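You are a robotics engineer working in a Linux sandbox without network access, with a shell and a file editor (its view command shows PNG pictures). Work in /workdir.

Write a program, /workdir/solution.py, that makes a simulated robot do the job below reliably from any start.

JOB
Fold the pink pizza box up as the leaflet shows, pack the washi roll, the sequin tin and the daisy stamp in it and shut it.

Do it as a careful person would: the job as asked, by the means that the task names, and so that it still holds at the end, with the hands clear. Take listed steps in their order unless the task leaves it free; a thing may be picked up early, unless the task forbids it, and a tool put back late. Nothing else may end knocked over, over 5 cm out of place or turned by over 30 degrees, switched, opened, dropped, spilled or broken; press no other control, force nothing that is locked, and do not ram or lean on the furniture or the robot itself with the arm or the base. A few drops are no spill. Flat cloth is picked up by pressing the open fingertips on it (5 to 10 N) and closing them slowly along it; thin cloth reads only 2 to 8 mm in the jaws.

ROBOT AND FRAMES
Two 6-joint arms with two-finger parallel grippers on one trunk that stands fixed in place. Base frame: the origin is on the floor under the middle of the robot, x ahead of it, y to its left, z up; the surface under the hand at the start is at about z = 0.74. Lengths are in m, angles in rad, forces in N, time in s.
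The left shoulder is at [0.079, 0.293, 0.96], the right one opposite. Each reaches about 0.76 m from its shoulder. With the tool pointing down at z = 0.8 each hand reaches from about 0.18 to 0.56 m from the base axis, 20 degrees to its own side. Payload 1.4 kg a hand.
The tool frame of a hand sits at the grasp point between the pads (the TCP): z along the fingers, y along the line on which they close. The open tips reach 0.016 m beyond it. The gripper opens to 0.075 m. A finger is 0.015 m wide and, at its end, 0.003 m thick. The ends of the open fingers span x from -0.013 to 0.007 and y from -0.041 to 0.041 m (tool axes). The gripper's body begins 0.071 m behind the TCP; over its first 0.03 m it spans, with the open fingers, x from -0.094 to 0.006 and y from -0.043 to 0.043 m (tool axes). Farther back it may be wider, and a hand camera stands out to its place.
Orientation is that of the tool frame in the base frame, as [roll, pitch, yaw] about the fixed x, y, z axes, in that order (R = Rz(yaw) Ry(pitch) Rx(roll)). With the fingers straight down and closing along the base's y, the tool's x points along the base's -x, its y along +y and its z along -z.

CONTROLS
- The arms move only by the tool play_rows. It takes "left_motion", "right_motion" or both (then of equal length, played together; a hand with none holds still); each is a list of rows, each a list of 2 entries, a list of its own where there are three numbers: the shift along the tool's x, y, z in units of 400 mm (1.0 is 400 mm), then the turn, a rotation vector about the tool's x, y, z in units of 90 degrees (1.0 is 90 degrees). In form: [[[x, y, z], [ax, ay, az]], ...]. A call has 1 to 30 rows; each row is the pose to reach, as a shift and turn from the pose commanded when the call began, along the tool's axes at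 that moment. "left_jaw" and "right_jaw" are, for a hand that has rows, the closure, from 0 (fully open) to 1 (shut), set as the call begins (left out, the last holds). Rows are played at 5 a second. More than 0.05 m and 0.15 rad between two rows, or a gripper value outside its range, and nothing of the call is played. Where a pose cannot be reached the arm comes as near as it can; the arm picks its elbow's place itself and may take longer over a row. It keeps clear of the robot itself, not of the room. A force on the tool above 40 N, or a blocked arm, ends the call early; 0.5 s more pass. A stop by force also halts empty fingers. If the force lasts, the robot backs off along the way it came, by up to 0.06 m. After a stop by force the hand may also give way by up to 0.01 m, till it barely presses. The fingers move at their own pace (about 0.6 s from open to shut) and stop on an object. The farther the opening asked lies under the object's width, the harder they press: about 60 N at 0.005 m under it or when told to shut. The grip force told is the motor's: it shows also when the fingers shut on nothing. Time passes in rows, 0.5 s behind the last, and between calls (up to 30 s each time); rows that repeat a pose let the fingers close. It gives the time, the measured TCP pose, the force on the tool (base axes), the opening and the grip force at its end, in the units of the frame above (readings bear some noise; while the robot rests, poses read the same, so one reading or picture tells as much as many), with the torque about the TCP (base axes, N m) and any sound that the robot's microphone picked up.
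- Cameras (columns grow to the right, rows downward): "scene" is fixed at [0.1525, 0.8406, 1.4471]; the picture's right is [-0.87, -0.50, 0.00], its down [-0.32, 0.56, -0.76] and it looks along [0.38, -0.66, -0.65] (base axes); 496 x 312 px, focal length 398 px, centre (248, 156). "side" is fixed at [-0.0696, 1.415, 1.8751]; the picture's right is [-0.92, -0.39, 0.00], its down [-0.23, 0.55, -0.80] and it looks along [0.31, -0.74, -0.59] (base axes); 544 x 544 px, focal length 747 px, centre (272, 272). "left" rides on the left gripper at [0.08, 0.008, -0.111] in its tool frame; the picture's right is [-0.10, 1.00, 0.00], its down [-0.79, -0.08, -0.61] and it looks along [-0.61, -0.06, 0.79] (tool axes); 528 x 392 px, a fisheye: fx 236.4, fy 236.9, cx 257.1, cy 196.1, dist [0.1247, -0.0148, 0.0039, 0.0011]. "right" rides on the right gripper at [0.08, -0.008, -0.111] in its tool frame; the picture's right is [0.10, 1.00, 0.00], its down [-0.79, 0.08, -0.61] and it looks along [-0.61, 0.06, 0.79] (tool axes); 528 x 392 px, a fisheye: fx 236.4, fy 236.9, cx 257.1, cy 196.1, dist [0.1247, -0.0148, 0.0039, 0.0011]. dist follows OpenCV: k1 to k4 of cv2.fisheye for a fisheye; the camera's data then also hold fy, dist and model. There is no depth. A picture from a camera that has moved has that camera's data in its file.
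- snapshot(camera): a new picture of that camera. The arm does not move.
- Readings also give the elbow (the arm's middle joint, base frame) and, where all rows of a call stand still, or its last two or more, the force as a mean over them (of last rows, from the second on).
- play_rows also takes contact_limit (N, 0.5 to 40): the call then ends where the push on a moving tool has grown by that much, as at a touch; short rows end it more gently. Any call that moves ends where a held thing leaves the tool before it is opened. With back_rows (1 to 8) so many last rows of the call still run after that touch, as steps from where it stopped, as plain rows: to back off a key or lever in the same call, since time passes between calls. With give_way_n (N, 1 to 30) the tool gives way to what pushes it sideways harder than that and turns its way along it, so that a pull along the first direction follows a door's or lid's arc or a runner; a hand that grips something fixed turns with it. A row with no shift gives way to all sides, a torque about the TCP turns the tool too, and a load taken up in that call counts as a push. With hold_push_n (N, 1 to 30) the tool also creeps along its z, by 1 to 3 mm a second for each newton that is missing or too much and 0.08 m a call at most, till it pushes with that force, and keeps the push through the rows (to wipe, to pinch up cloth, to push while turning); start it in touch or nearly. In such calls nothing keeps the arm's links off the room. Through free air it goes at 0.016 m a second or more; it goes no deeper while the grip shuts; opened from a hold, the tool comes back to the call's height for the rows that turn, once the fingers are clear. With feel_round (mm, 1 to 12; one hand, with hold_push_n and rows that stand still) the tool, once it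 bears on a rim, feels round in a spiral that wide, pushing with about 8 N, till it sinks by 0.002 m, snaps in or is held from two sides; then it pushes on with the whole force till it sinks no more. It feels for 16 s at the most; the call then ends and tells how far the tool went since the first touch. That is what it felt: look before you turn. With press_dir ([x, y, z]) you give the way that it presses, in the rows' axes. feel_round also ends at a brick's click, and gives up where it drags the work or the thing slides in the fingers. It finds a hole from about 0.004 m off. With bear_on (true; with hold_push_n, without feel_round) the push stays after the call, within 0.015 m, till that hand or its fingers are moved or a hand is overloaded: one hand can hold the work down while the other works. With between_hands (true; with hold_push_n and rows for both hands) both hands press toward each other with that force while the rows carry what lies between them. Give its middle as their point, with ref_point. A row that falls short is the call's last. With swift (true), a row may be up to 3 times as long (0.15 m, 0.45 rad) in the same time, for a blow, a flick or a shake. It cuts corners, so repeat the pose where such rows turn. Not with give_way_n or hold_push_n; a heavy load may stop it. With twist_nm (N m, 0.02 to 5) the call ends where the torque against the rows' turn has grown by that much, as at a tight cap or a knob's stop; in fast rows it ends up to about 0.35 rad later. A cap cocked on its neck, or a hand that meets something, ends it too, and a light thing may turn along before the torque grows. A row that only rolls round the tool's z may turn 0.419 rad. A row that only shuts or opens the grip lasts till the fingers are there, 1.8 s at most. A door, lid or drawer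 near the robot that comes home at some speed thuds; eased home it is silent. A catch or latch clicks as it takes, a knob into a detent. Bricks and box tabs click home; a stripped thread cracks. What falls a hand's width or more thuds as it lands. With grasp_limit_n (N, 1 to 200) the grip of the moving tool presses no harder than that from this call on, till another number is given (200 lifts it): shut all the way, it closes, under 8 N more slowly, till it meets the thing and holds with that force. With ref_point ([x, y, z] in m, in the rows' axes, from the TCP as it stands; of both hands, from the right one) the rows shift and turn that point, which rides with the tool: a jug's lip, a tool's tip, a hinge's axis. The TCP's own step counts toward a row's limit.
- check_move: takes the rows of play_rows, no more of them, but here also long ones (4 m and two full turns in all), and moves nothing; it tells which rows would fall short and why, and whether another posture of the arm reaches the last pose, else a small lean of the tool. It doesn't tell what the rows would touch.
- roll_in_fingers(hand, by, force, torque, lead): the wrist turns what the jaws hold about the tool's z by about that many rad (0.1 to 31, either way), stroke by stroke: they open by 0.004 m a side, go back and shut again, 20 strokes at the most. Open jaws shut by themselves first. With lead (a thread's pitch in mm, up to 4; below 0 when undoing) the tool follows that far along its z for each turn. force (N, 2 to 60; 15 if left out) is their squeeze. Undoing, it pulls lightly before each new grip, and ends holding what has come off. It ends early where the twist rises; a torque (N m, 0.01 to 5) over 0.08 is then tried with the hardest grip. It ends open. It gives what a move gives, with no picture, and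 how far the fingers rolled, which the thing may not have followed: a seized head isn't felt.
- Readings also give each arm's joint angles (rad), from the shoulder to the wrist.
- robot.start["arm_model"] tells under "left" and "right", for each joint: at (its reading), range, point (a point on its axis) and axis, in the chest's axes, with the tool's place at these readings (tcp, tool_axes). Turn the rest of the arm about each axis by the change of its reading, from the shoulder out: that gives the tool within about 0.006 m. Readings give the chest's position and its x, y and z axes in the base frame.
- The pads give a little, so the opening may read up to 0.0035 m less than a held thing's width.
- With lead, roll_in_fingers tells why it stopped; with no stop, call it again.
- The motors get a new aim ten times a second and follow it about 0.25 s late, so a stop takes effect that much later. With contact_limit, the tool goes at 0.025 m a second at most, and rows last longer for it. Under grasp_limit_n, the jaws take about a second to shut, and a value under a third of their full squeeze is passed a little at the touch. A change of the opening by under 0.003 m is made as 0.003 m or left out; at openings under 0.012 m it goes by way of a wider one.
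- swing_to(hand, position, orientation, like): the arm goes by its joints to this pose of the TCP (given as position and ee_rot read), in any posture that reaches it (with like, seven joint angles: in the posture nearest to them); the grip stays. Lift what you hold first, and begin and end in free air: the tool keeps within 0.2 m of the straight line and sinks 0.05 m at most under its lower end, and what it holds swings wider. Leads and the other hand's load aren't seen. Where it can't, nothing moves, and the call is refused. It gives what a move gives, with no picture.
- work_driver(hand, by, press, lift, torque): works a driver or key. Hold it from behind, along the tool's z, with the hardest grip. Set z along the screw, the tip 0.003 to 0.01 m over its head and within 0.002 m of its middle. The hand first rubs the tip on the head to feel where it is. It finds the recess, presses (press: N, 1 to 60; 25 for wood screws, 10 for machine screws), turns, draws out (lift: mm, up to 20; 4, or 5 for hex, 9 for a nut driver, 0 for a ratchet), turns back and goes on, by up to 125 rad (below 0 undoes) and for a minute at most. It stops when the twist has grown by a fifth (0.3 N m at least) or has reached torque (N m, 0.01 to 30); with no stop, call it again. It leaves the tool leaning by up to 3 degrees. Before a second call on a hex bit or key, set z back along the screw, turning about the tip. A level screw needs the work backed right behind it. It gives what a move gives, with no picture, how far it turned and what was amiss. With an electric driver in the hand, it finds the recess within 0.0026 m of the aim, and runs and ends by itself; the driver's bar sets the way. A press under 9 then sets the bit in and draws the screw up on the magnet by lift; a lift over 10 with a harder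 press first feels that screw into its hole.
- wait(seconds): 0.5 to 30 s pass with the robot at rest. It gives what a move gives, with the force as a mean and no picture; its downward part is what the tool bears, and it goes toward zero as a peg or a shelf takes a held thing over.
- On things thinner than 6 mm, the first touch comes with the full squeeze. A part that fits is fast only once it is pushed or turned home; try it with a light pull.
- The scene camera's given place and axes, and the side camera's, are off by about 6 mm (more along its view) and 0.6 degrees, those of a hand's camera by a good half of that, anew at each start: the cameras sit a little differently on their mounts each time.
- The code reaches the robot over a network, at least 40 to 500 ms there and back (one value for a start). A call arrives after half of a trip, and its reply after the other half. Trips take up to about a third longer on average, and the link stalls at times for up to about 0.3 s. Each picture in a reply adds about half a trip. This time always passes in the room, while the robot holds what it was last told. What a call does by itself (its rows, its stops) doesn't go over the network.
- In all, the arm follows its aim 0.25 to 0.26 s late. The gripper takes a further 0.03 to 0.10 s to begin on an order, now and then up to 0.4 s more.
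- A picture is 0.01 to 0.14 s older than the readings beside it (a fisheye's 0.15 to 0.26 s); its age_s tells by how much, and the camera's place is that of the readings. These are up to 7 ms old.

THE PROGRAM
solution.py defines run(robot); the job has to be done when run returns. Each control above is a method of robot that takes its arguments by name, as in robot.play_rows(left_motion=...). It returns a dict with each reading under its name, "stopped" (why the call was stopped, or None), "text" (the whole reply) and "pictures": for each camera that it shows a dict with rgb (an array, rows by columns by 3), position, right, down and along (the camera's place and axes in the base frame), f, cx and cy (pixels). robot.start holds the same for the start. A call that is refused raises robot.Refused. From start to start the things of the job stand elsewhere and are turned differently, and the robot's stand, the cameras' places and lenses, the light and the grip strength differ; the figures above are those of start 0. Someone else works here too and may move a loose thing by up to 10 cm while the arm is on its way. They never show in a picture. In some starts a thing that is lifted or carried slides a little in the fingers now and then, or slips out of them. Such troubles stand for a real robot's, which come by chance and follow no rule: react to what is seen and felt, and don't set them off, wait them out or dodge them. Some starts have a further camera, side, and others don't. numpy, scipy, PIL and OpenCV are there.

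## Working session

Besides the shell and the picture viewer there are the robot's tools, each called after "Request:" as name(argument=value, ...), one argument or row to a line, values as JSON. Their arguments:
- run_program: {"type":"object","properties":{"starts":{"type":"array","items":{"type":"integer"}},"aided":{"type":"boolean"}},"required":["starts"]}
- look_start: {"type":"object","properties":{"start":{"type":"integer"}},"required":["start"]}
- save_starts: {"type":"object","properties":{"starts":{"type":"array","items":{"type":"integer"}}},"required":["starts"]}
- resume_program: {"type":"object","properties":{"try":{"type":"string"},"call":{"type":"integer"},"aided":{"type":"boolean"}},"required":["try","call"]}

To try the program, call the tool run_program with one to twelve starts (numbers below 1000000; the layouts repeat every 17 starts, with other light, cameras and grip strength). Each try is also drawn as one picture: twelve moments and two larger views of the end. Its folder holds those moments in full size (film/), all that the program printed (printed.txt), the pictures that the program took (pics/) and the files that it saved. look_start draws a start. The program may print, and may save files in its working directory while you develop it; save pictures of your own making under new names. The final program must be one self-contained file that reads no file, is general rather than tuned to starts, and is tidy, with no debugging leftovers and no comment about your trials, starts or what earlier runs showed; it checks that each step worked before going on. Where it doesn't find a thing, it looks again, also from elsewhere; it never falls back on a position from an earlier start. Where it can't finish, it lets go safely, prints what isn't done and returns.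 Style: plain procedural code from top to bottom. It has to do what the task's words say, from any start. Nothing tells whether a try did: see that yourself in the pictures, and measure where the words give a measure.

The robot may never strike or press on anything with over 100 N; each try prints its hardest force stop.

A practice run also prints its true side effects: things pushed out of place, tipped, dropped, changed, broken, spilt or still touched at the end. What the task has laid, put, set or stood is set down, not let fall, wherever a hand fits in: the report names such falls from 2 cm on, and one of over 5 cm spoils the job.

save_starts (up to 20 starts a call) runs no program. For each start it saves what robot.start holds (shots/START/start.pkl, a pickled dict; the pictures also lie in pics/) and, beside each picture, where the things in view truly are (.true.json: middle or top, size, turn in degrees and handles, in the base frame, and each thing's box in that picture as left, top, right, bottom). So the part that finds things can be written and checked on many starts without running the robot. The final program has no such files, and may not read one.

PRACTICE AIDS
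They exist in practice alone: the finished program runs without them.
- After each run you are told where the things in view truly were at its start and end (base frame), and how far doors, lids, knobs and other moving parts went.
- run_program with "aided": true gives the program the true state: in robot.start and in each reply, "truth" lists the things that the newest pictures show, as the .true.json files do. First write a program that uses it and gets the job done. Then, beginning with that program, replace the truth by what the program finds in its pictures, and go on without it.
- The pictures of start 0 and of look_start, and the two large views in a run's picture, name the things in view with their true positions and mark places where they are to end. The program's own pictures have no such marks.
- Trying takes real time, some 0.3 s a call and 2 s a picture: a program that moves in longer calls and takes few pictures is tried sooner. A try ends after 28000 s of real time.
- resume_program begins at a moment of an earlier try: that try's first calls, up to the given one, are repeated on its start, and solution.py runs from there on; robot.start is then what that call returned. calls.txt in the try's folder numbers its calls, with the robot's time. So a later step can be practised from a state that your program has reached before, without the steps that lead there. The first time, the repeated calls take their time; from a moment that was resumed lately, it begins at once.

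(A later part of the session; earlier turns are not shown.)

```bash
cd /workdir && cat solution.py && wc -l src/*.py && cat src/10_arm.py src/20_state.py src/30_move.py
```

```text
import sys; sys.path.insert(0,'/workdir/dev')
from full import dev_run
def run(robot):
    dev_run(robot,None,tries=3)
  160 src/10_arm.py
  132 src/20_state.py
  124 src/30_move.py
   78 src/40_box.py
  190 src/50_see.py
   51 src/60_hand.py
  127 src/62_look.py
   84 src/65_drag.py
  163 src/70_fold.py
  208 src/75_goods.py
  375 src/80_steps.py
   67 src/90_run.py
 1759 total
import re
from contextlib import suppress
from types import SimpleNamespace

import cv2
import numpy as np
from scipy.ndimage import gaussian_filter, map_coordinates
from scipy.spatial.transform import Rotation

MM = 0.001
DEG = np.pi / 180
TABLE = 0.74
HANDS = {"left": 1, "right": -1}
X, Y, Z = np.eye(3)


class Trouble(Exception):
    """A step could not be done."""


class Slip(Trouble):
    """The robot felt what it held leave the fingers."""


# ---------------------------------------------------------------- poses

def turn(axis, angle):
    """Rotation by an angle about a unit axis."""
    x, y, z = axis
    k = np.array([[0, -z, y], [z, 0, -x], [-y, x, 0]])
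    return np.eye(3) + np.sin(angle) * k + (1 - np.cos(angle)) * k @ k


def spin(vector):
    """Rotation by a rotation vector."""
    angle = np.linalg.norm(vector)
    return turn(np.asarray(vector) / angle, angle) if angle > 1e-12 else np.eye(3)


def unspin(rot):
    return Rotation.from_matrix(rot).as_rotvec()


def unit(v):
    return np.asarray(v, float) / np.linalg.norm(v)


def pose(at=(0, 0, 0), rot=np.eye(3)):
    m = np.eye(4)
    m[:3, :3], m[:3, 3] = rot, at
    return m


def inverse(m):
    return pose(-m[:3, :3].T @ m[:3, 3], m[:3, :3].T)


def apply(m, points):
    return np.asarray(points) @ m[:3, :3].T + m[:3, 3]


def nudge(six):
    return pose(six[:3], spin(six[3:]))


def shifted(m, by):
    return pose(m[:3, 3] + by, m[:3, :3])


def between(a, b, step=0.02, swing=0.1):
    """Poses on the straight way from a (left out) to b."""
    shift, twist = b[:3, 3] - a[:3, 3], unspin(a[:3, :3].T @ b[:3, :3])
    n = int(max(np.linalg.norm(shift) / step, np.linalg.norm(twist) / swing)) + 1
    return [pose(a[:3, 3] + shift * k / n, a[:3, :3] @ spin(twist * k / n)) for k in range(1, n + 1)]


def through(poses, step=0.02, swing=0.1):
    return [m for a, b in zip(poses, poses[1:]) for m in between(a, b, step, swing)]


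# ---------------------------------------------------------------- the arms
# A hand's pose is that of the middle between its fingertips, with the tool's axes.

DOWN = np.diag([-1.0, 1, -1])
UPPER_ARM, FOREARM, WRIST_LINK = 0.264, np.array([0.245, 0, 0.06]), 0.074
WRIST_TO_TIP = np.array([0.044, 0, 0.1823])
TIP_TO_TCP = pose((0, 0, -0.016))
JOINT_RANGE = np.array([[-2.58, 3.01], [-1.53, 2.05], [0.25, 3.05], [-1.53, 1.53], [0.04, 3.1], [-2.05, 2.05]])
LINK_MASSES = [(1, 1.47, (0, 0, 0.13)), (2, 0.98, (0.12, 0, 0.055)), (3, 0.47, (0.03, 0, -0.06)),
               (4, 0.4, (0, 0, -0.01)), (5, 0.55, (0.005, 0, 0.07))]
STIFFNESS = np.array([80.0, 80, 80, 10, 10, 10])
BACKLASH = np.array([0.003, 0.0012, 0.0004, 0.0008, 0.001, 0.002])


def arm_base(hand):
    return np.array([0.06, 0.3 * HANDS[hand], 0.96])


def links(hand, q):
    """Place and rotation of each joint's link, and the joints' axes."""
    side = HANDS[hand]
    r0 = turn(Z, -side * q[0])
    r1 = r0 @ turn(Y, q[1])
    r2 = r1 @ turn(Y, q[2] - np.pi / 2)
    r3 = r2 @ turn(Y, q[3] - np.pi / 2)
    r4 = r3 @ turn(X, side * (q[4] - np.pi / 2))
    r5 = r4 @ turn(Z, side * q[5]) @ DOWN
    p0 = arm_base(hand)
    p1 = p0 + r0[:, 0] * 0.02
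    p2 = p1 + r1[:, 2] * UPPER_ARM
    p3 = p2 + r2 @ FOREARM
    p4 = p3 - r3[:, 2] * WRIST_LINK
    axes = np.array([-side * Z, r0[:, 1], r0[:, 1], r0[:, 1], side * r3[:, 0], side * r4[:, 2]])
    return np.array([p0, p1, p2, p3, p4, p4]), (r0, r1, r2, r3, r4, r5), axes


def forward(hand, q):
    places, rots, _ = links(hand, q)
    return pose(places[5] + rots[5] @ WRIST_TO_TIP, rots[5])


def jacobian(hand, q):
    """Speed of the fingertips for each joint."""
    places, rots, axes = links(hand, q)
    return np.cross(axes, places[5] + rots[5] @ WRIST_TO_TIP - places).T


def weight_torques(hand, q):
    places, rots, axes = links(hand, q)
    torques = np.zeros(6)
    for link, mass, middle in LINK_MASSES:
        arm = places[link] + rots[link] @ middle - places[:link + 1]
        torques[:link + 1] += 9.81 * mass * (arm[:, 0] * axes[:link + 1, 1] - arm[:, 1] * axes[:link + 1, 0])
    return torques


def joints_for(hand, tip):
    """Joint angles for a pose; beyond reach, the elbow comes out under its range."""
    side = HANDS[hand]
    wrist = tip[:3, 3] - tip[:3, :3] @ WRIST_TO_TIP - arm_base(hand)
    heading = np.arctan2(wrist[1], wrist[0])
    m = turn(Z, -heading) @ tip[:3, :3] @ DOWN
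    pitch, lean, roll = np.arctan2(m[0, 2], m[2, 2]), np.arcsin(np.clip(-m[1, 2], -1, 1)), np.arctan2(m[1, 0], m[1, 1])
    out = np.hypot(wrist[0], wrist[1]) - 0.02 + WRIST_LINK * np.sin(pitch)
    up = wrist[2] + WRIST_LINK * np.cos(pitch)
    fore = np.linalg.norm(FOREARM)
    cosine = (out ** 2 + up ** 2 - UPPER_ARM ** 2 - fore ** 2) / (2 * UPPER_ARM * fore)
    bend = np.arccos(np.clip(cosine, -1, 1)) - max(cosine - 1, 0)
    shoulder = np.arctan2(out, up) - np.arctan2(fore * np.sin(bend), UPPER_ARM + fore * np.cos(bend))
    elbow = bend + np.arctan2(FOREARM[2], FOREARM[0])
    return np.array([-side * heading, shoulder, elbow, pitch - shoulder - elbow + np.pi,
                     np.pi / 2 + side * lean, side * roll])


def joint_room(hand, tip):
    """How far (rad) the tightest joint is from its end; a nearly straight elbow counts as tight."""
    q = joints_for(hand, tip)
    room = np.minimum(q - JOINT_RANGE[:, 0], JOINT_RANGE[:, 1] - q)
    room[2] = min(room[2], 0.5 * (q[2] - JOINT_RANGE[2, 0]))
    return room.min()
# ---------------------------------------------------------------- what is known
# One Kalman filter holds each arm's errors, the fixed cameras' errors, the box's place and its creases.

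HINGES = ["left side", "right side", "left front ear", "right front ear", "left back ear", "right back ear",
          "front wall", "wall top", "inner wall", "back wall", "lid", "left wing", "right wing", "flap", "floor"]
ARM_ERRORS = {
    "zero": ([0, 0, 0, 0, 0, 0], [0.015, 0.015, 0.015, 0.025, 0.025, 0.025]),
    "sag": ([0.001, 0.0007, 0.0013, 0.006, 0.018, 0.005], [1e-5, 0.0006, 0.001, 0.005, 0.012, 0.005]),
    "base": ([0] * 6, [0.004] * 3 + [0.008] * 3),
    "mount": ([0] * 6, [0.003] * 3 + [0.006] * 3),
    "drift": ([0] * 6, [0.0012] * 3 + [0.003] * 3)}
UNKNOWNS = {(hand, name): prior for hand in HANDS for name, prior in ARM_ERRORS.items()}
UNKNOWNS.update({camera: ([0] * 6, [0.007] * 3 + [0.011] * 3) for camera in ("scene", "side")})
UNKNOWNS["box"] = ([0] * 3, [0.02, 0.02, 0.1])
UNKNOWNS.update({hinge: ([0], [0.1 * DEG]) for hinge in HINGES})
ENDS = np.cumsum([len(mean) for mean, _ in UNKNOWNS.values()])
SLOT = {key: np.arange(end - len(mean), end) for (key, (mean, _)), end in zip(UNKNOWNS.items(), ENDS)}
HINGE_SLOTS = np.concatenate([SLOT[hinge] for hinge in HINGES])


def read_tcp(reply, hand):
    return pose(reply[hand + "_position"], Rotation.from_euler("xyz", reply[hand + "_ee_rot"]).as_matrix())


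def given_camera(picture):
    return pose(picture["position"], np.array([picture["right"], picture["down"], picture["along"]]).T)


def new_rig(robot):
    start = robot.start
    rig = SimpleNamespace(robot=robot, reply=start, ordered={}, heading={}, mount={}, aim={}, jaw={}, push={}, things={},
                          shapes=[], heard="")
    rig.x = np.concatenate([mean for mean, _ in UNKNOWNS.values()]).astype(float)
    rig.cov = np.diag(np.concatenate([spread for _, spread in UNKNOWNS.values()]) ** 2)
    rig.fixed_cameras = [name for name in ("scene", "side") if name in start["pictures"]]
    for hand in HANDS:
        rig.ordered[hand] = read_tcp(start, hand)
        rig.heading[hand] = np.zeros(6)
        rig.jaw[hand] = 0.0
        rig.push[hand] = np.zeros(3)
        rig.mount[hand] = TIP_TO_TCP @ inverse(rig.ordered[hand]) @ given_camera(start["pictures"][hand])
        rig.aim[hand] = tip_pose(rig, hand)
    return rig


def read_joints(rig, hand):
    return joints_for(hand, read_tcp(rig.reply, hand) @ inverse(TIP_TO_TCP))


def base_error(x, hand):
    about = pose(arm_base(hand))
    return about @ nudge(x[SLOT[hand, "base"]]) @ inverse(about)


def joint_error(x, hand, q, heading, push):
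    load = weight_torques(hand, q) - jacobian(hand, q).T @ push
    return x[SLOT[hand, "zero"]] + x[SLOT[hand, "sag"]] * load - BACKLASH * heading


def true_tip(x, hand, q, heading, push):
    tip = base_error(x, hand) @ forward(hand, q + joint_error(x, hand, q, heading, push))
    drift = x[SLOT[hand, "drift"]]
    return pose(tip[:3, 3] + drift[:3], spin(drift[3:]) @ tip[:3, :3])


def tip_pose(rig, hand):
    """Where the fingertips truly are."""
    return true_tip(rig.x, hand, read_joints(rig, hand), rig.heading[hand], rig.push[hand])


def motor_angles(rig, hand, tip, push):
    """What the joints read when the fingertips truly have this pose."""
    drift = rig.x[SLOT[hand, "drift"]]
    tip = pose(tip[:3, 3] - drift[:3], spin(-drift[3:]) @ tip[:3, :3])
    q = joints_for(hand, inverse(base_error(rig.x, hand)) @ tip)
    return q - joint_error(rig.x, hand, q, 0, push)


def box_pose(x):
    """The box's frame: on the table under the middle of its floor, y toward the lid."""
    px, py, yaw = x[SLOT["box"]]
    return pose((px, py, TABLE), turn(Z, yaw))


def crease(rig, hinge):
    """A crease's angle in degrees."""
    return float(rig.x[SLOT[hinge][0]]) / DEG


def on_box(rig, x, y, z):
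    """The place in the room of a point given in mm in the box's frame."""
    return apply(box_pose(rig.x), np.array([x, y, z]) * MM)


def bent(rig, angles, place=None):
    """The unknowns with some creases at other angles, and perhaps the box at another place (angles in degrees)."""
    x = rig.x.copy()
    for hinge, angle in angles.items():
        x[SLOT[hinge]] = angle * DEG
    if place is not None:
        x[SLOT["box"]] += way_to(rig, place)
    return x


def way_to(rig, place):
    """Shift and shortest turn from where the box lies to a place (x, y, yaw in degrees)."""
    way = np.array(place) * (1, 1, DEG) - rig.x[SLOT["box"]]
    way[2] = (way[2] + np.pi) % (2 * np.pi) - np.pi
    return way


def forget(rig, key, spread, value=None):
    """Make something uncertain again, around a new value if one is given."""
    slot = SLOT[key]
    rig.cov[slot, :] = 0
    rig.cov[:, slot] = 0
    rig.cov[slot, slot] = np.square(spread)
    if value is not None:
        rig.x[slot] = value


def loosen(rig, key, spread):
    rig.cov[SLOT[key], SLOT[key]] += np.square(spread)


def fade_drift(rig, hand, keep):
    """What a picture showed of an arm's leftover error holds less the farther the arm moves."""
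    slot = SLOT[hand, "drift"]
    rig.x[slot] *= keep
    rig.cov[slot, :] *= keep
    rig.cov[:, slot] *= keep
    loosen(rig, (hand, "drift"), np.array(ARM_ERRORS["drift"][1]) * np.sqrt(1 - keep ** 2))
# ---------------------------------------------------------------- moving

NO_PUSH = np.zeros(3)


def dead_band(hand, q):
    """How far each joint trails its order through friction."""
    return np.array([0.007, 0.014, 0.014, 0.014, 0.013, 0.013]) + [0, 0.001, 0, 0, 0, 0] * np.abs(weight_torques(hand, q))


def blend(a, b, share):
    twist = unspin(a[:3, :3].T @ b[:3, :3])
    return pose(a[:3, 3] + share * (b[:3, 3] - a[:3, 3]), a[:3, :3] @ spin(share * twist))


def play(rig, orders, jaws=None, **options):
    """Send TCP poses to the robot as rows, both hands in step."""
    count = max(len(path) for path in orders.values())
    paths = {hand: [rig.ordered[hand]] + path + path[-1:] * (count - len(path)) for hand, path in orders.items()}
    steps = []
    for i in range(count):
        parts = max(len(between(path[i], path[i + 1], 0.048, 0.145)) for path in paths.values())
        for k in range(1, parts + 1):
            steps.append({hand: blend(path[i], path[i + 1], k / parts) for hand, path in paths.items()})
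    for first in range(0, len(steps), 30):
        batch = steps[first:first + 30]
        call = dict(options)
        for hand in paths:
            back = inverse(rig.ordered[hand])
            rows = [back @ step[hand] for step in batch]
            call[hand + "_motion"] = [[(m[:3, 3] / 0.4).tolist(), (unspin(m[:3, :3]) / (np.pi / 2)).tolist()] for m in rows]
            if jaws and hand in jaws:
                call[hand + "_jaw"] = rig.jaw[hand] = float(jaws[hand])
        rig.reply = rig.robot.play_rows(**call)
        rig.heard += rig.reply.get("heard") or ""
        stop = rig.reply["stopped"]
        short = next((f"{key}: {text}" for key, text in rig.reply.items() if "out of reach" in key), None)
        rig.ordered.update(batch[int(re.search(r"row (\d+)", short)[1]) - 1 if short else -1])
        if stop:
            rig.ordered = {hand: read_tcp(rig.reply, hand) for hand in HANDS}
        if stop or short:
            for hand in HANDS:
                rig.aim[hand], rig.push[hand] = reachable(hand, tip_pose(rig, hand)), NO_PUSH
            raise (Slip if "left the tool" in (stop or "") else Trouble)(f"a move ended early ({stop or short})")


def follow(rig, paths, pushes=None, jaws=None, rest=1, **options):
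    """Move the fingertips through poses, one a row, leading each joint by its friction.

    pushes gives a hand a force (base axes) to bear on what it touches: one to build up to, or one a row."""
    orders = {}
    for hand, path in paths.items():
        before = start = motor_angles(rig, hand, rig.aim[hand], rig.push[hand])
        forces = np.asarray((pushes or {}).get(hand, rig.push[hand]), float)
        if forces.ndim == 1:
            path = path + path[-1:] * (int(np.linalg.norm(forces - rig.push[hand]) / 2.5) - len(path))
            forces = np.linspace(rig.push[hand], forces, len(path) + 1)[1:]
        orders[hand] = []
        last = joints_for(hand, rig.aim[hand])
        for tip, force in zip(path, forces):
            if joint_room(hand, tip) < -0.02:
                raise Trouble(f"the {hand} arm can't reach {np.round(tip[:3, 3], 3)}")
            q, plain = motor_angles(rig, hand, tip, force), joints_for(hand, tip)
            heading = rig.heading[hand] = np.clip(rig.heading[hand] + (plain - last) / 0.002, -1, 1)
            lead = heading * (dead_band(hand, q) + BACKLASH) + jacobian(hand, q).T @ force / STIFFNESS
            ordered = np.clip(q + lead, JOINT_RANGE[:, 0] + 0.01, JOINT_RANGE[:, 1] - 0.01)
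            orders[hand].append(forward(hand, ordered) @ TIP_TO_TCP)
            before, last = q, plain
        orders[hand] += orders[hand][-1:] * rest
        rig.aim[hand], rig.push[hand] = path[-1], forces[-1]
        fade_drift(rig, hand, np.exp(-np.linalg.norm(before - start)))
    play(rig, orders, jaws, **options)


def go(rig, hand, *poses, jaw=None, push=None, step=0.02, swing=0.1, **options):
    """Move one hand along straight lines through the poses."""
    follow(rig, {hand: through([rig.aim[hand], *poses], step, swing)},
           None if push is None else {hand: push}, None if jaw is None else {hand: jaw}, **options)


def bear(rig, **pushes):
    """Change what the hands push with, where they are."""
    follow(rig, {hand: [rig.aim[hand]] for hand in pushes}, pushes)


def pause(rig, seconds):
    rig.reply = rig.robot.wait(seconds=seconds)
    rig.heard += rig.reply.get("heard") or ""


def arc_by_joints(hand, a, b):
    """Poses from a (left out) to b with all joints turning evenly."""
    qa, qb = joints_for(hand, a), joints_for(hand, b)
    count = int(max(np.abs(qb - qa).max() / 0.11, np.linalg.norm(b[:3, 3] - a[:3, 3]) / 0.03)) + 1
    return [forward(hand, qa + (qb - qa) * k / count) for k in range(1, count + 1)]


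def reachable(hand, tip):
    """The pose itself, or one near it where a joint would run out."""
    margin = np.array([0.02, 0.02, 0.04, 0.02, 0.02, 0.02])
    return forward(hand, np.clip(joints_for(hand, tip), JOINT_RANGE[:, 0] + margin, JOINT_RANGE[:, 1] - margin))


def raised(hand, tip, height):
    """The same pose, no lower than a height over the table."""
    return reachable(hand, shifted(tip, Z * max(TABLE + height - tip[2, 3], 0)))


def travel_path(rig, hand, tip, height):
    """Up to a height over the table, across and down to a pose."""
    a, b = raised(hand, rig.aim[hand], height), raised(hand, tip, height)
    across = [raised(hand, m, height) for m in arc_by_joints(hand, a, b)]
    return [reachable(hand, m) for m in between(rig.aim[hand], a, 0.02) + across + between(b, tip, 0.02)]


def travel(rig, height=0.09, jaws=None, **tips):
    follow(rig, {hand: travel_path(rig, hand, tip, height) for hand, tip in tips.items()}, jaws=jaws, rest=2)


def reorder(rig, hand):
    """Order the hand's pose afresh. Rows count from the last order, which is in doubt after a move has ended early."""
    ordered = rig.ordered[hand]
    rig.reply = rig.robot.swing_to(hand=hand, position=ordered[:3, 3].tolist(), like=rig.reply[hand + "_joint angles"],
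                                   orientation=Rotation.from_matrix(ordered[:3, :3]).as_euler("xyz").tolist())
```

```bash
cd /workdir && cat src/40_box.py src/50_see.py
```

```text
# ---------------------------------------------------------------- the box
# Panels of the flat blank in mm: parent, a point of the crease, the crease's axis, the outline.

BOARD = 0.0028


def both_sides(name, parent, pivot, axis, outline):
    mirrored = [(-x, y) for x, y in outline[::-1]]
    parents = [side + " " + parent if parent == "side" else parent for side in ("right", "left")]
    return {"right " + name: (parents[0], pivot, axis, outline),
            "left " + name: (parents[1], (-pivot[0], pivot[1]), (axis[0], -axis[1]), mirrored)}


def symmetric(half):
    return half + [(-x, y) for x, y in half[::-1]]


PANELS = {
    "floor": ("table", (0, -70.6), (1, 0), symmetric([(76.5, -69.2), (76.5, 69.2)])),
    **both_sides("side", "floor", (76.5, 0), (0, -1), [(76.5, -65.8), (124.8, -65.8), (124.8, 65.8), (76.5, 65.8)]),
    **both_sides("front ear", "side", (0, -65.8), (-1, 0),
                 [(79.5, -65.8), (79.5, -124.5), (113, -124.5), (123, -105.5), (123, -65.8)]),
    **both_sides("back ear", "side", (0, 65.8), (1, 0),
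                 [(79.5, 65.8), (123, 65.8), (123, 101), (113, 120.5), (79.5, 120.5)]),
    "front wall": ("floor", (0, -69.2), (-1, 0), symmetric([(77.7, -117.1), (77.7, -69.2)])),
    "wall top": ("front wall", (0, -117.1), (-1, 0), symmetric([(74.4, -123.8), (74.4, -117.1)])),
    "inner wall": ("wall top", (0, -123.8), (-1, 0), symmetric([(72, -169.3), (74.4, -123.8)])),
    "back wall": ("floor", (0, 69.2), (1, 0), symmetric([(76.5, 69.2), (76.5, 117)])),
    "lid": ("back wall", (0, 117), (1, 0), symmetric([(72.3, 117), (72.3, 245.8)])),
    **both_sides("wing", "lid", (71.7, 0), (0, -1),
                 [(72.3, 123), (84, 129.5), (94, 139.5), (104, 152.5), (112.5, 168), (112.5, 222.5), (72.3, 238)]),
    "flap": ("lid", (0, 245.8), (1, 0), symmetric([(68.5, 245.8), (56.5, 284.5)]))}
OUTLINES = {name: np.array([(x, y, 0) for x, y in panel[3]]) * MM for name, panel in PANELS.items()}


def panel_poses(angles):
    """For crease angles (rad, by name): where each panel's flat outline stands in the box's frame."""
    poses = {}
    for name, (parent, pivot, axis, _) in PANELS.items():
        at, rot = np.array([*pivot, 0]) * MM, turn((*axis, 0), angles[name])
        poses[name] = poses.get(parent, pose((0, 0, BOARD / 2))) @ pose(at - rot @ at, rot)
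    return poses


def placed_panels(x):
    frame = box_pose(x)
    return {name: frame @ m for name, m in panel_poses(dict(zip(HINGES, x[HINGE_SLOTS]))).items()}


def edge_samples():
    """Points along the panels' outlines: panel, place, direction along the edge."""
    samples = []
    for number, outline in enumerate(OUTLINES.values()):
        for a, b in zip(outline, np.roll(outline, -1, 0)):
            length = np.linalg.norm(b - a)
            count = int((length - 0.004) / 0.004)
            for s in np.linspace(0.002, length - 0.002, count + 2)[1:-1] if length > 0.009 else ():
                samples.append((number, a + (b - a) * s / length, (b - a) / length))
    return [np.array(column) for column in zip(*samples)]


EDGE_PANEL, EDGE_POINT, EDGE_ALONG = edge_samples()


def first_hit(panels, origin, directions):
    """For rays from one point: distance to the nearest panel (inf for none) and that panel's number."""
    nearest, which = np.full(len(directions), np.inf), np.full(len(directions), -1)
    for number, (name, outline) in enumerate(OUTLINES.items()):
        back = inverse(panels[name])
        start, ways = apply(back, origin), directions @ back[:3, :3].T
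        sides = np.roll(outline, -1, 0) - outline
        outward = np.c_[sides[:, 1], -sides[:, 0]] / np.linalg.norm(sides, axis=1)[:, None]
        for face in (-BOARD / 2, 0, BOARD / 2):
            far = (face - start[2]) / (ways[:, 2] + 1e-12)
            spots = start[:2] + far[:, None] * ways[:, :2]
            inside = (spots @ outward.T - (outline[:, :2] * outward).sum(1) < 0).all(1) & (far > 0) & (far < nearest)
            nearest[inside], which[inside] = far[inside], number
    return nearest, which
# ---------------------------------------------------------------- seeing

OPEN_TIPS = np.array([[0.006, -0.0386, 0], [0.006, 0.0386, 0]])


def project(picture, points):
    """Pixels of points given in the camera's frame."""
    x, y, z = np.moveaxis(points, -1, 0)
    if picture.get("model") == "fisheye":
        off = np.hypot(x, y) + 1e-12
        scale = fisheye_radius(picture, np.arctan2(off, z)) / off
    else:
        scale = 1 / np.maximum(z, 1e-6)
    return np.stack([picture["cx"] + picture["f"] * x * scale,
                     picture["cy"] + picture.get("fy", picture["f"]) * y * scale], -1)


def fisheye_radius(picture, angle):
    return angle * np.polyval([*picture["dist"][::-1], 1], angle ** 2)


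def rays(picture, pixels):
    """Directions, in the camera's frame, through pixels."""
    x = (pixels[..., 0] - picture["cx"]) / picture["f"]
    y = (pixels[..., 1] - picture["cy"]) / picture.get("fy", picture["f"])
    off = np.hypot(x, y) + 1e-12
    if picture.get("model") == "fisheye":
        angles = np.linspace(0, 1.6, 800)
        angle = np.interp(off, fisheye_radius(picture, angles), angles)
    else:
        angle = np.arctan(off)
    return np.stack([x / off * np.sin(angle), y / off * np.sin(angle), np.cos(angle)], -1)


def take(rig, camera):
    """A picture, with what is needed to tell where it was taken from."""
    shot = SimpleNamespace(camera=camera, picture=rig.robot.snapshot(camera=camera)["pictures"][camera])
    if camera in HANDS:
        shot.arm = read_joints(rig, camera), rig.heading[camera], rig.push[camera]
        shot.mount = rig.mount[camera]
    shot.rgb = shot.picture["rgb"].astype(np.float32) + 2
    shot.pink = np.log(shot.rgb[..., 2] / shot.rgb[..., 1])
    shot.red = np.log(shot.rgb[..., 0] / shot.rgb[..., 1])
    shot.bright = np.log(shot.rgb.mean(-1))
    magenta = gaussian_filter(shot.pink + shot.red, 1)
    card, wood = (magenta > 0.2) & (shot.pink < 0.2), (magenta < -0.04) & (shot.pink < -0.18)
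    shot.votes = (shot.bright > 3.8) * (1.0 * card - wood)
    return shot


def camera_pose(x, shot):
    if shot.camera in HANDS:
        return true_tip(x, shot.camera, *shot.arm) @ shot.mount @ nudge(x[SLOT[shot.camera, "mount"]])
    return given_camera(shot.picture) @ nudge(x[SLOT[shot.camera]])


def camera_slots(shot):
    if shot.camera in HANDS:
        return np.concatenate([SLOT[shot.camera, name] for name in ARM_ERRORS])
    return SLOT[shot.camera]


def sample(image, pixels):
    return map_coordinates(image, [pixels[..., 1], pixels[..., 0]], order=1, cval=np.nan)


def slopes(function, x, slots):
    """A function's value and its derivatives by some of the unknowns."""
    value = function(x)
    matrix = np.zeros((len(value), len(x)))
    for slot in slots:
        moved = x.copy()
        moved[slot] += 1e-6
        matrix[:, slot] = (function(moved) - value) / 1e-6
    return value, matrix


def kalman(x, cov, matrix, misses, weights):
    """Update with misses = measured - predicted, each weighed by one over its variance."""
    information = (matrix * weights[:, None]).T @ matrix
    cov = np.linalg.solve(np.eye(len(x)) + cov @ information, cov)
    cov = (cov + cov.T) / 2
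    return x + cov @ matrix.T @ (weights * misses), cov


def find_fingertip(shot, near):
    """The pixel of the dark point of a finger, or None."""
    u, v = np.round(near).astype(int) - (18, 16)
    window = cv2.resize(np.exp(shot.bright[v:v + 40, u:u + 36]), None, fx=4, fy=4, interpolation=cv2.INTER_CUBIC)
    dark, light = np.percentile(window[-40:], 10), np.median(window[:60])
    if light < 1.8 * dark:
        return None
    _, labels, stats, _ = cv2.connectedComponentsWithStats((window < (dark + light) / 2).astype(np.uint8))
    rows, columns = np.nonzero(labels == 1 + stats[1:, cv2.CC_STAT_AREA].argmax())
    top = rows < rows.min() + 8
    if rows.min() == 0 or np.ptp(columns[top]) > 32:
        return None
    return np.array([u + (columns[top].mean() + 0.5) / 4 - 0.5, v + rows.min() / 4 - 0.5])


def fit_fingertips(rig, shot):
    """Learn from the open fingers how the hand's camera sits. True if both tips were seen."""
    slot = SLOT[shot.camera, "mount"]

    def pixels(x):
        return project(shot.picture, apply(inverse(shot.mount @ nudge(x[slot])), OPEN_TIPS)).ravel()

    expected, matrix = slopes(pixels, rig.x, slot)
    found = [find_fingertip(shot, near) for near in expected.reshape(2, 2)]
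    if any(tip is None for tip in found):
        return False
    rig.x, rig.cov = kalman(rig.x, rig.cov, matrix, np.ravel(found) - expected, np.full(4, 0.5 ** -2))
    return True


def edge_places(x, points, which):
    stack = np.array(list(placed_panels(x).values()))[which]
    return np.einsum("nij,nj->ni", stack[:, :3, :3], points) + stack[:, :3, 3]


def silhouette(x, shot):
    """The edge samples on the box's outline in a picture: panel, point, pixel, outward normal, free width."""
    camera, panels = camera_pose(x, shot), placed_panels(x)
    back = inverse(camera)
    rots = np.array(list(panels.values()))[EDGE_PANEL, :3, :3]
    places = edge_places(x, EDGE_POINT, EDGE_PANEL)
    along = np.einsum("nij,nj->ni", rots, EDGE_ALONG)
    across = np.cross(along, places - camera[:3, 3])
    across /= np.linalg.norm(across, axis=1)[:, None]
    across *= np.sign((across * np.cross(along, rots[:, :, 2])).sum(1))[:, None]
    points = EDGE_POINT + np.outer(np.sign((across * rots[:, :, 2]).sum(1)), Z) * BOARD / 2
    places = edge_places(x, points, EDGE_PANEL)
    pixels = project(shot.picture, apply(back, places))
    ahead = project(shot.picture, apply(back, places + along * 1e-4)) - pixels
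    normals = np.c_[ahead[:, 1], -ahead[:, 0]] / (np.linalg.norm(ahead, axis=1)[:, None] + 1e-12)
    normals *= np.sign((normals * (project(shot.picture, apply(back, places + across * 1e-4)) - pixels)).sum(1))[:, None]
    height, width = shot.pink.shape
    keep = (pixels > 3).all(1) & (pixels < (width - 4, height - 4)).all(1) & (apply(back, places)[:, 2] > 0.02)
    for offset in (0.7, 2.5, 5):
        ways = rays(shot.picture, pixels + offset * normals) @ camera[:3, :3].T
        keep &= first_hit(panels, camera[:3, 3], ways)[1] < 0
    return EDGE_PANEL[keep], points[keep], pixels[keep], normals[keep]


def find_edges(shot, pixels, normals, reach):
    """How far along each normal the pink ends (nan where it doesn't)."""
    steps = np.arange(-reach.max() - 3, reach.max() + 3.1, 0.5)
    line = pixels[:, None] + steps[:, None] * normals[:, None]
    sideways = np.c_[normals[:, 1], -normals[:, 0]][:, None]
    pink, red, bright = (sum(sample(image, line + k * sideways) for k in (-1.5, 0, 1.5)) / 3
                         for image in (shot.pink, shot.red, shot.bright))
    fall = (pink[:, :-4] - pink[:, 4:])[:, 4:-4]
    steps = steps[6:-6]
    plausible = ((bright[:, 12:] > bright[:, :-12] - 0.7) & (bright[:, :-12] > bright[:, 12:] - 1.3)
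                 & (red[:, :-12] > red[:, 12:] - 0.03) & (np.abs(steps) <= reach[:, None]))
    score = np.nan_to_num(np.where(plausible, fall, 0)) * (1 - 0.3 * (steps / reach[:, None]) ** 2)
    rows, best = np.arange(len(pixels)), np.clip(score.argmax(1), 1, len(steps) - 2)
    a, b, c = fall[rows, best - 1], fall[rows, best], fall[rows, best + 1]
    peak = (score[rows, best] > 0.08) & (b >= a) & (b >= c)
    return np.where(peak, steps[best] + 0.25 * (a - c) / (a - 2 * b + c - 1e-9), np.nan)


def fit_box(rig, shot):
    """Update the filter from the box's outline in a picture. Gives the share of the outline in view that fitted."""
    slots = np.concatenate([camera_slots(shot), SLOT["box"], HINGE_SLOTS])
    x, cov = rig.x, rig.cov
    for widest in (36, 24, 14, 8, 5, 3, 3):
        which, points, pixels, normals = silhouette(x, shot)
        if len(pixels) < 10:
            return 0.0

        def outward(state):
            seen = apply(inverse(camera_pose(state, shot)), edge_places(state, points, which))
            return (project(shot.picture, seen) * normals).sum(1)

        _, matrix = slopes(outward, x, slots)
        reach = np.clip(3 * np.sqrt(np.einsum("ni,ij,nj->n", matrix, rig.cov, matrix)), 3, widest)
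        offsets = find_edges(shot, pixels, normals, reach)
        found = np.isfinite(offsets)
        misses = np.nan_to_num(offsets) + matrix @ (x - rig.x)
        left = np.nan_to_num(offsets)
        for scale in (0.5, 0.3, 0.2):
            weights = found / (1 + (left / np.maximum(scale * reach, 0.7)) ** 2) ** 2 / (0.6 + reach / 8) ** 2
            x, cov = kalman(rig.x, rig.cov, matrix, misses, weights)
            left = misses - matrix @ (x - rig.x)
    fitted, in_view = found & (np.abs(left) < 1.2), np.abs(sample(shot.votes, pixels - 2.5 * normals)) > 0.5
    share = fitted.sum() / max((fitted | in_view).sum(), 0.5 * len(fitted), 60)
    if share > 0.3:
        rig.x, rig.cov = x, cov
    return share
```

```bash
cd /workdir && cat src/60_hand.py src/62_look.py src/65_drag.py
```

```text
# ---------------------------------------------------------------- placing a hand

def hand_pose(hand, at, pointing, closing):
    """Fingertips at a place, pointing one way and closing along another; the wrist the easier way round."""
    z = unit(pointing)
    y = unit(closing - (closing @ z) * z)
    choices = [pose(at, np.array([np.cross(s * y, z), s * y, z]).T) for s in (1, -1)]
    return max(choices, key=lambda tip: joint_room(hand, tip))


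def easy_pose(hand, at, tilt=None, roll=0.0):
    """Fingertips at a place, tilted away from the shoulder (by default as reach asks) and rolled about the fingers."""
    out = np.asarray(at) - arm_base(hand)
    if tilt is None:
        tilt = np.interp(np.hypot(out[0], out[1]), [0.25, 0.42, 0.55, 0.64], [0, 12, 27, 42])
    return pose(at, turn(Z, np.arctan2(out[1], out[0])) @ turn(Y, -tilt * DEG) @ turn(Z, roll * DEG) @ DOWN)


def pressing_pose(hand, spot):
    """Shut fingers standing on a spot with their lower corner."""
    return easy_pose(hand, spot) @ pose((-0.006, 0, 0))


def parked(hand):
    return easy_pose(hand, (0.3, 0.45 if hand == "left" else -0.28, 0.93), 0)


HAND_BALLS = np.array([[-8, 0, -15, 18], [-25, 0, -45, 32], [-25, 20, -85, 40], [-25, -20, -85, 40], [-70, 20, -85, 38],
                       [-70, -20, -85, 38], [-44, 0, -135, 32], [-44, 0, -185, 36], [25, 0, -142, 20],
                       [55, 0, -142, 20], [86, 0, -138, 22]]) * MM


def arm_balls(hand, tip):
    """Middles and radii of balls that cover a hand and its forearm."""
    places, rots, _ = links(hand, joints_for(hand, tip))
    arm = [places[4] + rots[3][:, 0] * 0.06] + list(np.linspace(places[2], places[3], 6))
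    return np.vstack([apply(tip, HAND_BALLS[:, :3]), arm]), np.r_[HAND_BALLS[:, 3], np.full(len(arm), 0.045)]


def arm_gap(left, right):
    """The free distance between the two arms, given as balls."""
    return (np.linalg.norm(left[0][:, None] - right[0], axis=2) - left[1][:, None] - right[1]).min()


def hand_gap(tip, points, gap=0.0):
    """The least free distance between the fingers, with the body behind them, and some points."""
    x, y, z = apply(inverse(tip), points).T
    wedge = np.max([z, x - 0.006, (z - x - 0.006) * 0.7, np.abs(y) - np.minimum(gap / 2 + 0.002 - 0.42 * z, 0.048 + gap / 4),
                    -0.1 - x, -0.11 - z], axis=0)
    balls = HAND_BALLS[6:]
    return min(wedge.min(), (np.linalg.norm(np.c_[x, y, z][:, None] - balls[:, :3], axis=2) - balls[:, 3]).min())
# ---------------------------------------------------------------- looking

CELL = 0.004
GOOD_FIT = 0.5


def face_points(x):
    """Points spread evenly over all panels, in the box's frame."""
    panels = panel_poses(dict(zip(HINGES, x[HINGE_SLOTS])))
    grid = np.mgrid[-120:121:12, -163:281:12, :1].reshape(3, -1).T * MM
    points = []
    for name, outline in OUTLINES.items():
        contour = outline[:, :2].astype(np.float32)
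        points += [apply(panels[name], p) for p in grid if cv2.pointPolygonTest(contour, tuple(p[:2]), False) >= 0]
    return np.array(points)


def box_votes(x, shot, places):
    """For places in the room: 1 where the picture shows pink there, -1 where it shows wood, else 0."""
    seen = apply(inverse(camera_pose(x, shot)), places)
    return np.nan_to_num(sample(shot.votes, project(shot.picture, seen))) * (seen[..., 2] > 0.02)


def search_box(rig, shots, reach, swing):
    """Try all places within a reach and a turn of the believed one, and take the one that is most pink."""
    here, points = rig.x[SLOT["box"]].copy(), face_points(rig.x)
    half, margin = int(reach / CELL), int(0.33 / CELL)
    steps = np.arange(-half - margin, half + margin + 1) * CELL
    grid = np.stack(np.meshgrid(here[0] + steps, here[1] + steps, [TABLE], indexing="ij"), -1)[:, :, 0]
    levels = np.round(points[:, 2] / 0.008).astype(int)
    maps = {level: sum(box_votes(rig.x, shot, grid + Z * level * 0.008) for shot in shots).astype(np.float32)
            for level in set(levels)}
    best = (-np.inf, here)
    for yaw in here[2] + np.arange(-swing, swing + 1e-6, 2.5 * DEG):
        cells = np.round(points @ turn(Z, yaw).T / CELL).astype(int) + margin
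        total = sum(maps[level][i:i + 2 * half + 1, j:j + 2 * half + 1] for level, (i, j, _) in zip(levels, cells))
        i, j = np.unravel_index(total.argmax(), total.shape)
        if total[i, j] > best[0]:
            best = (total[i, j], [here[0] + (i - half) * CELL, here[1] + (j - half) * CELL, yaw])
    if best[0] > 0.2 * len(points):
        forget(rig, "box", [0.008, 0.008, 0.05], best[1])


def covered(x, shots):
    """The pink pixels less the wooden ones that the box would cover in the pictures."""
    places, total = edge_places(x, EDGE_POINT, EDGE_PANEL), 0
    for shot in shots:
        pixels = np.clip(project(shot.picture, apply(inverse(camera_pose(x, shot)), places)), -2000, 2000)
        mask = np.zeros(shot.votes.shape, np.uint8)
        for number in range(len(PANELS)):
            cv2.fillPoly(mask, [np.round(pixels[EDGE_PANEL == number]).astype(np.int32)], 1)
        total += shot.votes[mask > 0].sum()
    return total


def search_crease(rig, shots, hinge):
    """Try a crease at all angles. True if one far from the believed angle explains the pictures better."""
    believed = crease(rig, hinge)
    best = max(range(0, 130, 4), key=lambda angle: covered(bent(rig, {hinge: angle}), shots) - 5 * abs(angle - believed))
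    if abs(best - believed) > 8:
        forget(rig, hinge, 4 * DEG, best * DEG)
    return abs(best - believed) > 8


def fit_all(rig, shots, creases):
    """Fit the box in pictures, with some creases in doubt. Nothing is learnt unless it fits well.

    Where a step has named shapes that the box may have taken, the one that explains the pictures best is fitted."""
    before = rig.x.copy(), rig.cov.copy()
    for hinge, angle in max(rig.shapes, key=lambda shape: covered(bent(rig, shape), shots), default={}).items():
        forget(rig, hinge, (1.5 if angle == 90 else 6) * DEG, angle * DEG)
    share = max([fit_box(rig, shot) for shot in shots])
    if any([search_crease(rig, shots, hinge) for hinge in creases]):
        share = max([fit_box(rig, shot) for shot in shots])
    if share < GOOD_FIT:
        rig.x, rig.cov = before
        return False
    rig.shapes = []
    return True


def look(rig, *cameras, creases=(), moved=0.004):
    """Find the box in new pictures: where it is believed to be or, failing that, round about."""
    loosen(rig, "box", np.array([1, 1, 6]) * moved)
    for hinge in creases:
        loosen(rig, hinge, 4 * DEG)
    shots = [take(rig, camera) for camera in cameras]
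    if moved < 0.02 and fit_all(rig, shots, creases):
        return
    shots += [take(rig, camera) for camera in rig.fixed_cameras if camera not in cameras]
    search_box(rig, shots, 0.14, 0.8)
    if not fit_all(rig, shots, creases):
        raise Trouble("the box wasn't where it was looked for")


def look_from(rig, height=0.14, creases=(), moved=0.004, **places):
    """Open the hands, take them to some places and find the box with their cameras."""
    travel(rig, height, {hand: 0 for hand in places}, **{hand: easy_pose(hand, at) for hand, at in places.items()})
    look(rig, *places, creases=creases, moved=moved)


def find_box(rig, creases=()):
    """Search the whole table for the box, with the hands out of the way and then from other places."""
    for left, right in (((0.3, 0.45, 0.95), (0.3, -0.2, 0.95)), ((0.3, 0.3, 1.02), (0.3, -0.05, 1.02))):
        travel(rig, 0.21, {"left": 0, "right": 0}, left=easy_pose("left", left, 0), right=easy_pose("right", right, 0))
        shots = [take(rig, camera) for camera in (*rig.fixed_cameras, *HANDS)]
        rig.x[SLOT["box"]] = 0.42, 0.18, 0
        search_box(rig, shots, 0.3, np.pi)
        if fit_all(rig, shots, creases):
            return True
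    raise Trouble("the box is nowhere to be seen")


def learn_arms(rig):
    """Show each hand's camera the box from several postures, which tells that arm's errors."""
    for hand in ("right", "left"):
        for tilt, roll, height in ((20, 0, 0.16), (30, -60, 0.10), (35, 50, 0.08), (25, 0, 0.07)):
            middle = box_pose(rig.x)[:3, 3]
            out = middle - arm_base(hand)
            spot = middle - unit(out * [1, 1, 0]) * max(0.06, np.hypot(out[0], out[1]) - 0.52)
            spot[0] = max(spot[0], 0.3)
            travel(rig, 0.07, **{hand: easy_pose(hand, spot + Z * height, tilt, roll)})
            if height > 0.15:
                fit_fingertips(rig, take(rig, hand))
            look(rig, hand, moved=0)
        travel(rig, **{hand: parked(hand)})
    return True
# ---------------------------------------------------------------- sliding the flat blank about

TRAY_LINE, LEAFLET_LINE, EDGE_LINE = 0.075, 0.64, 0.30
DRAG_PUSH = 5.0
DRAG_SPOTS = np.array([(0, y, 2.8) for y in (-140, -95, -45, 0, 45, 93, 140, 185, 225)]
                      + [(x, y, 2.8) for x in (-95, 95) for y in (-45, 0, 45)]) * MM


def frame_at(place):
    return pose((place[0], place[1], TABLE), turn(Z, place[2]))


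def slide_path(rig, way):
    """Places (x, y, yaw) along a way: first away from the tray and the leaflet, then round, then in."""
    here = rig.x[SLOT["box"]].copy()
    corners = apply(inverse(box_pose(rig.x)), edge_places(rig.x, EDGE_POINT, EDGE_PANEL))
    marks = [here]
    for place in np.linspace(here, here + way, int(abs(way[2]) / 0.1) + 2):
        spread = apply(frame_at(place), corners)
        marks.append(place + [min(LEAFLET_LINE - spread[:, 0].max(), 0), max(TRAY_LINE - spread[:, 1].min(), 0), 0])
    places = [here]
    for place in np.vstack([np.linspace(a, b, 50) for a, b in zip(marks, marks[1:])]):
        if np.linalg.norm((place - places[-1]) * [1, 1, 0.15]) > 0.008:
            places.append(place)
    return places[1:19]


def pick_spots(rig, places):
    """The spots for the two hands that take the box farthest along the places, and how far that is."""
    frames = [box_pose(rig.x)] + [frame_at(place) for place in places]
    balls = {hand: [] for hand in HANDS}
    for hand in HANDS:
        for spot in DRAG_SPOTS:
            balls[hand].append([])
            for frame in frames:
                at = apply(frame, spot)
                tip = pressing_pose(hand, at)
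                if at[0] < EDGE_LINE or joint_room(hand, tip) < 0.1:
                    break
                balls[hand][-1].append(arm_balls(hand, tip))
    best = (0, 0, None, None)
    for left, left_balls in zip(DRAG_SPOTS, balls["left"]):
        for right, right_balls in zip(DRAG_SPOTS, balls["right"]):
            gaps = [arm_gap(a, b) for a, b in zip(left_balls, right_balls)]
            count = np.argmax(np.array(gaps + [0]) < 0.035) - 1
            apart = np.linalg.norm(left - right)
            if apart > 0.11 and (count, -abs(apart - 0.2)) > best[:2]:
                best = (count, -abs(apart - 0.2), left, right)
    if best[0] < 1:
        raise Trouble("the box lies where the two hands can't slide it")
    return {"left": best[2], "right": best[3]}, best[0]


def slide_once(rig, way):
    """Press on the blank with both hands and slide it along a way as far as they can go. It lags behind them."""
    places = slide_path(rig, way + np.clip(0.5 * way, (-0.03, -0.03, -0.2), (0.03, 0.03, 0.2)))
    chosen, count = pick_spots(rig, places)
    frames = [box_pose(rig.x)] + [frame_at(place) for place in places[:count]]
    down = {hand: pressing_pose(hand, apply(frames[0], spot)) for hand, spot in chosen.items()}
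    travel(rig, jaws={"left": 1, "right": 1}, **{hand: shifted(tip, 0.015 * Z) for hand, tip in down.items()})
    follow(rig, {hand: between(rig.aim[hand], tip, 0.004) for hand, tip in down.items()})
    bear(rig, left=-DRAG_PUSH * Z, right=-DRAG_PUSH * Z)
    paths, pushes = {}, {}
    for hand, spot in chosen.items():
        track = np.array([apply(frame, spot) for frame in frames])
        moves = np.diff(track, axis=0)
        paths[hand] = [pressing_pose(hand, at) for at in track[1:]]
        pushes[hand] = DRAG_PUSH * (0.6 * moves / (np.linalg.norm(moves, axis=1)[:, None] + 0.001) - Z)
    follow(rig, paths, pushes)
    bear(rig, left=-DRAG_PUSH * Z, right=-DRAG_PUSH * Z)
    bear(rig, left=NO_PUSH, right=NO_PUSH)
    follow(rig, {hand: between(rig.aim[hand], raised(hand, rig.aim[hand], 0.11), 0.012) for hand in HANDS},
           jaws={"left": 0, "right": 0})
    rig.x[SLOT["box"]] += 0.7 * (places[count - 1] - rig.x[SLOT["box"]])
    look(rig, "left", "right", moved=0.03)


def slide_to(rig, place):
    for _ in range(12):
        way = way_to(rig, place)
        if np.hypot(way[0], way[1]) < 0.018 and abs(way[2]) < 7 * DEG:
            return
        slide_once(rig, way)
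    raise Trouble("the blank doesn't follow the fingers")
```

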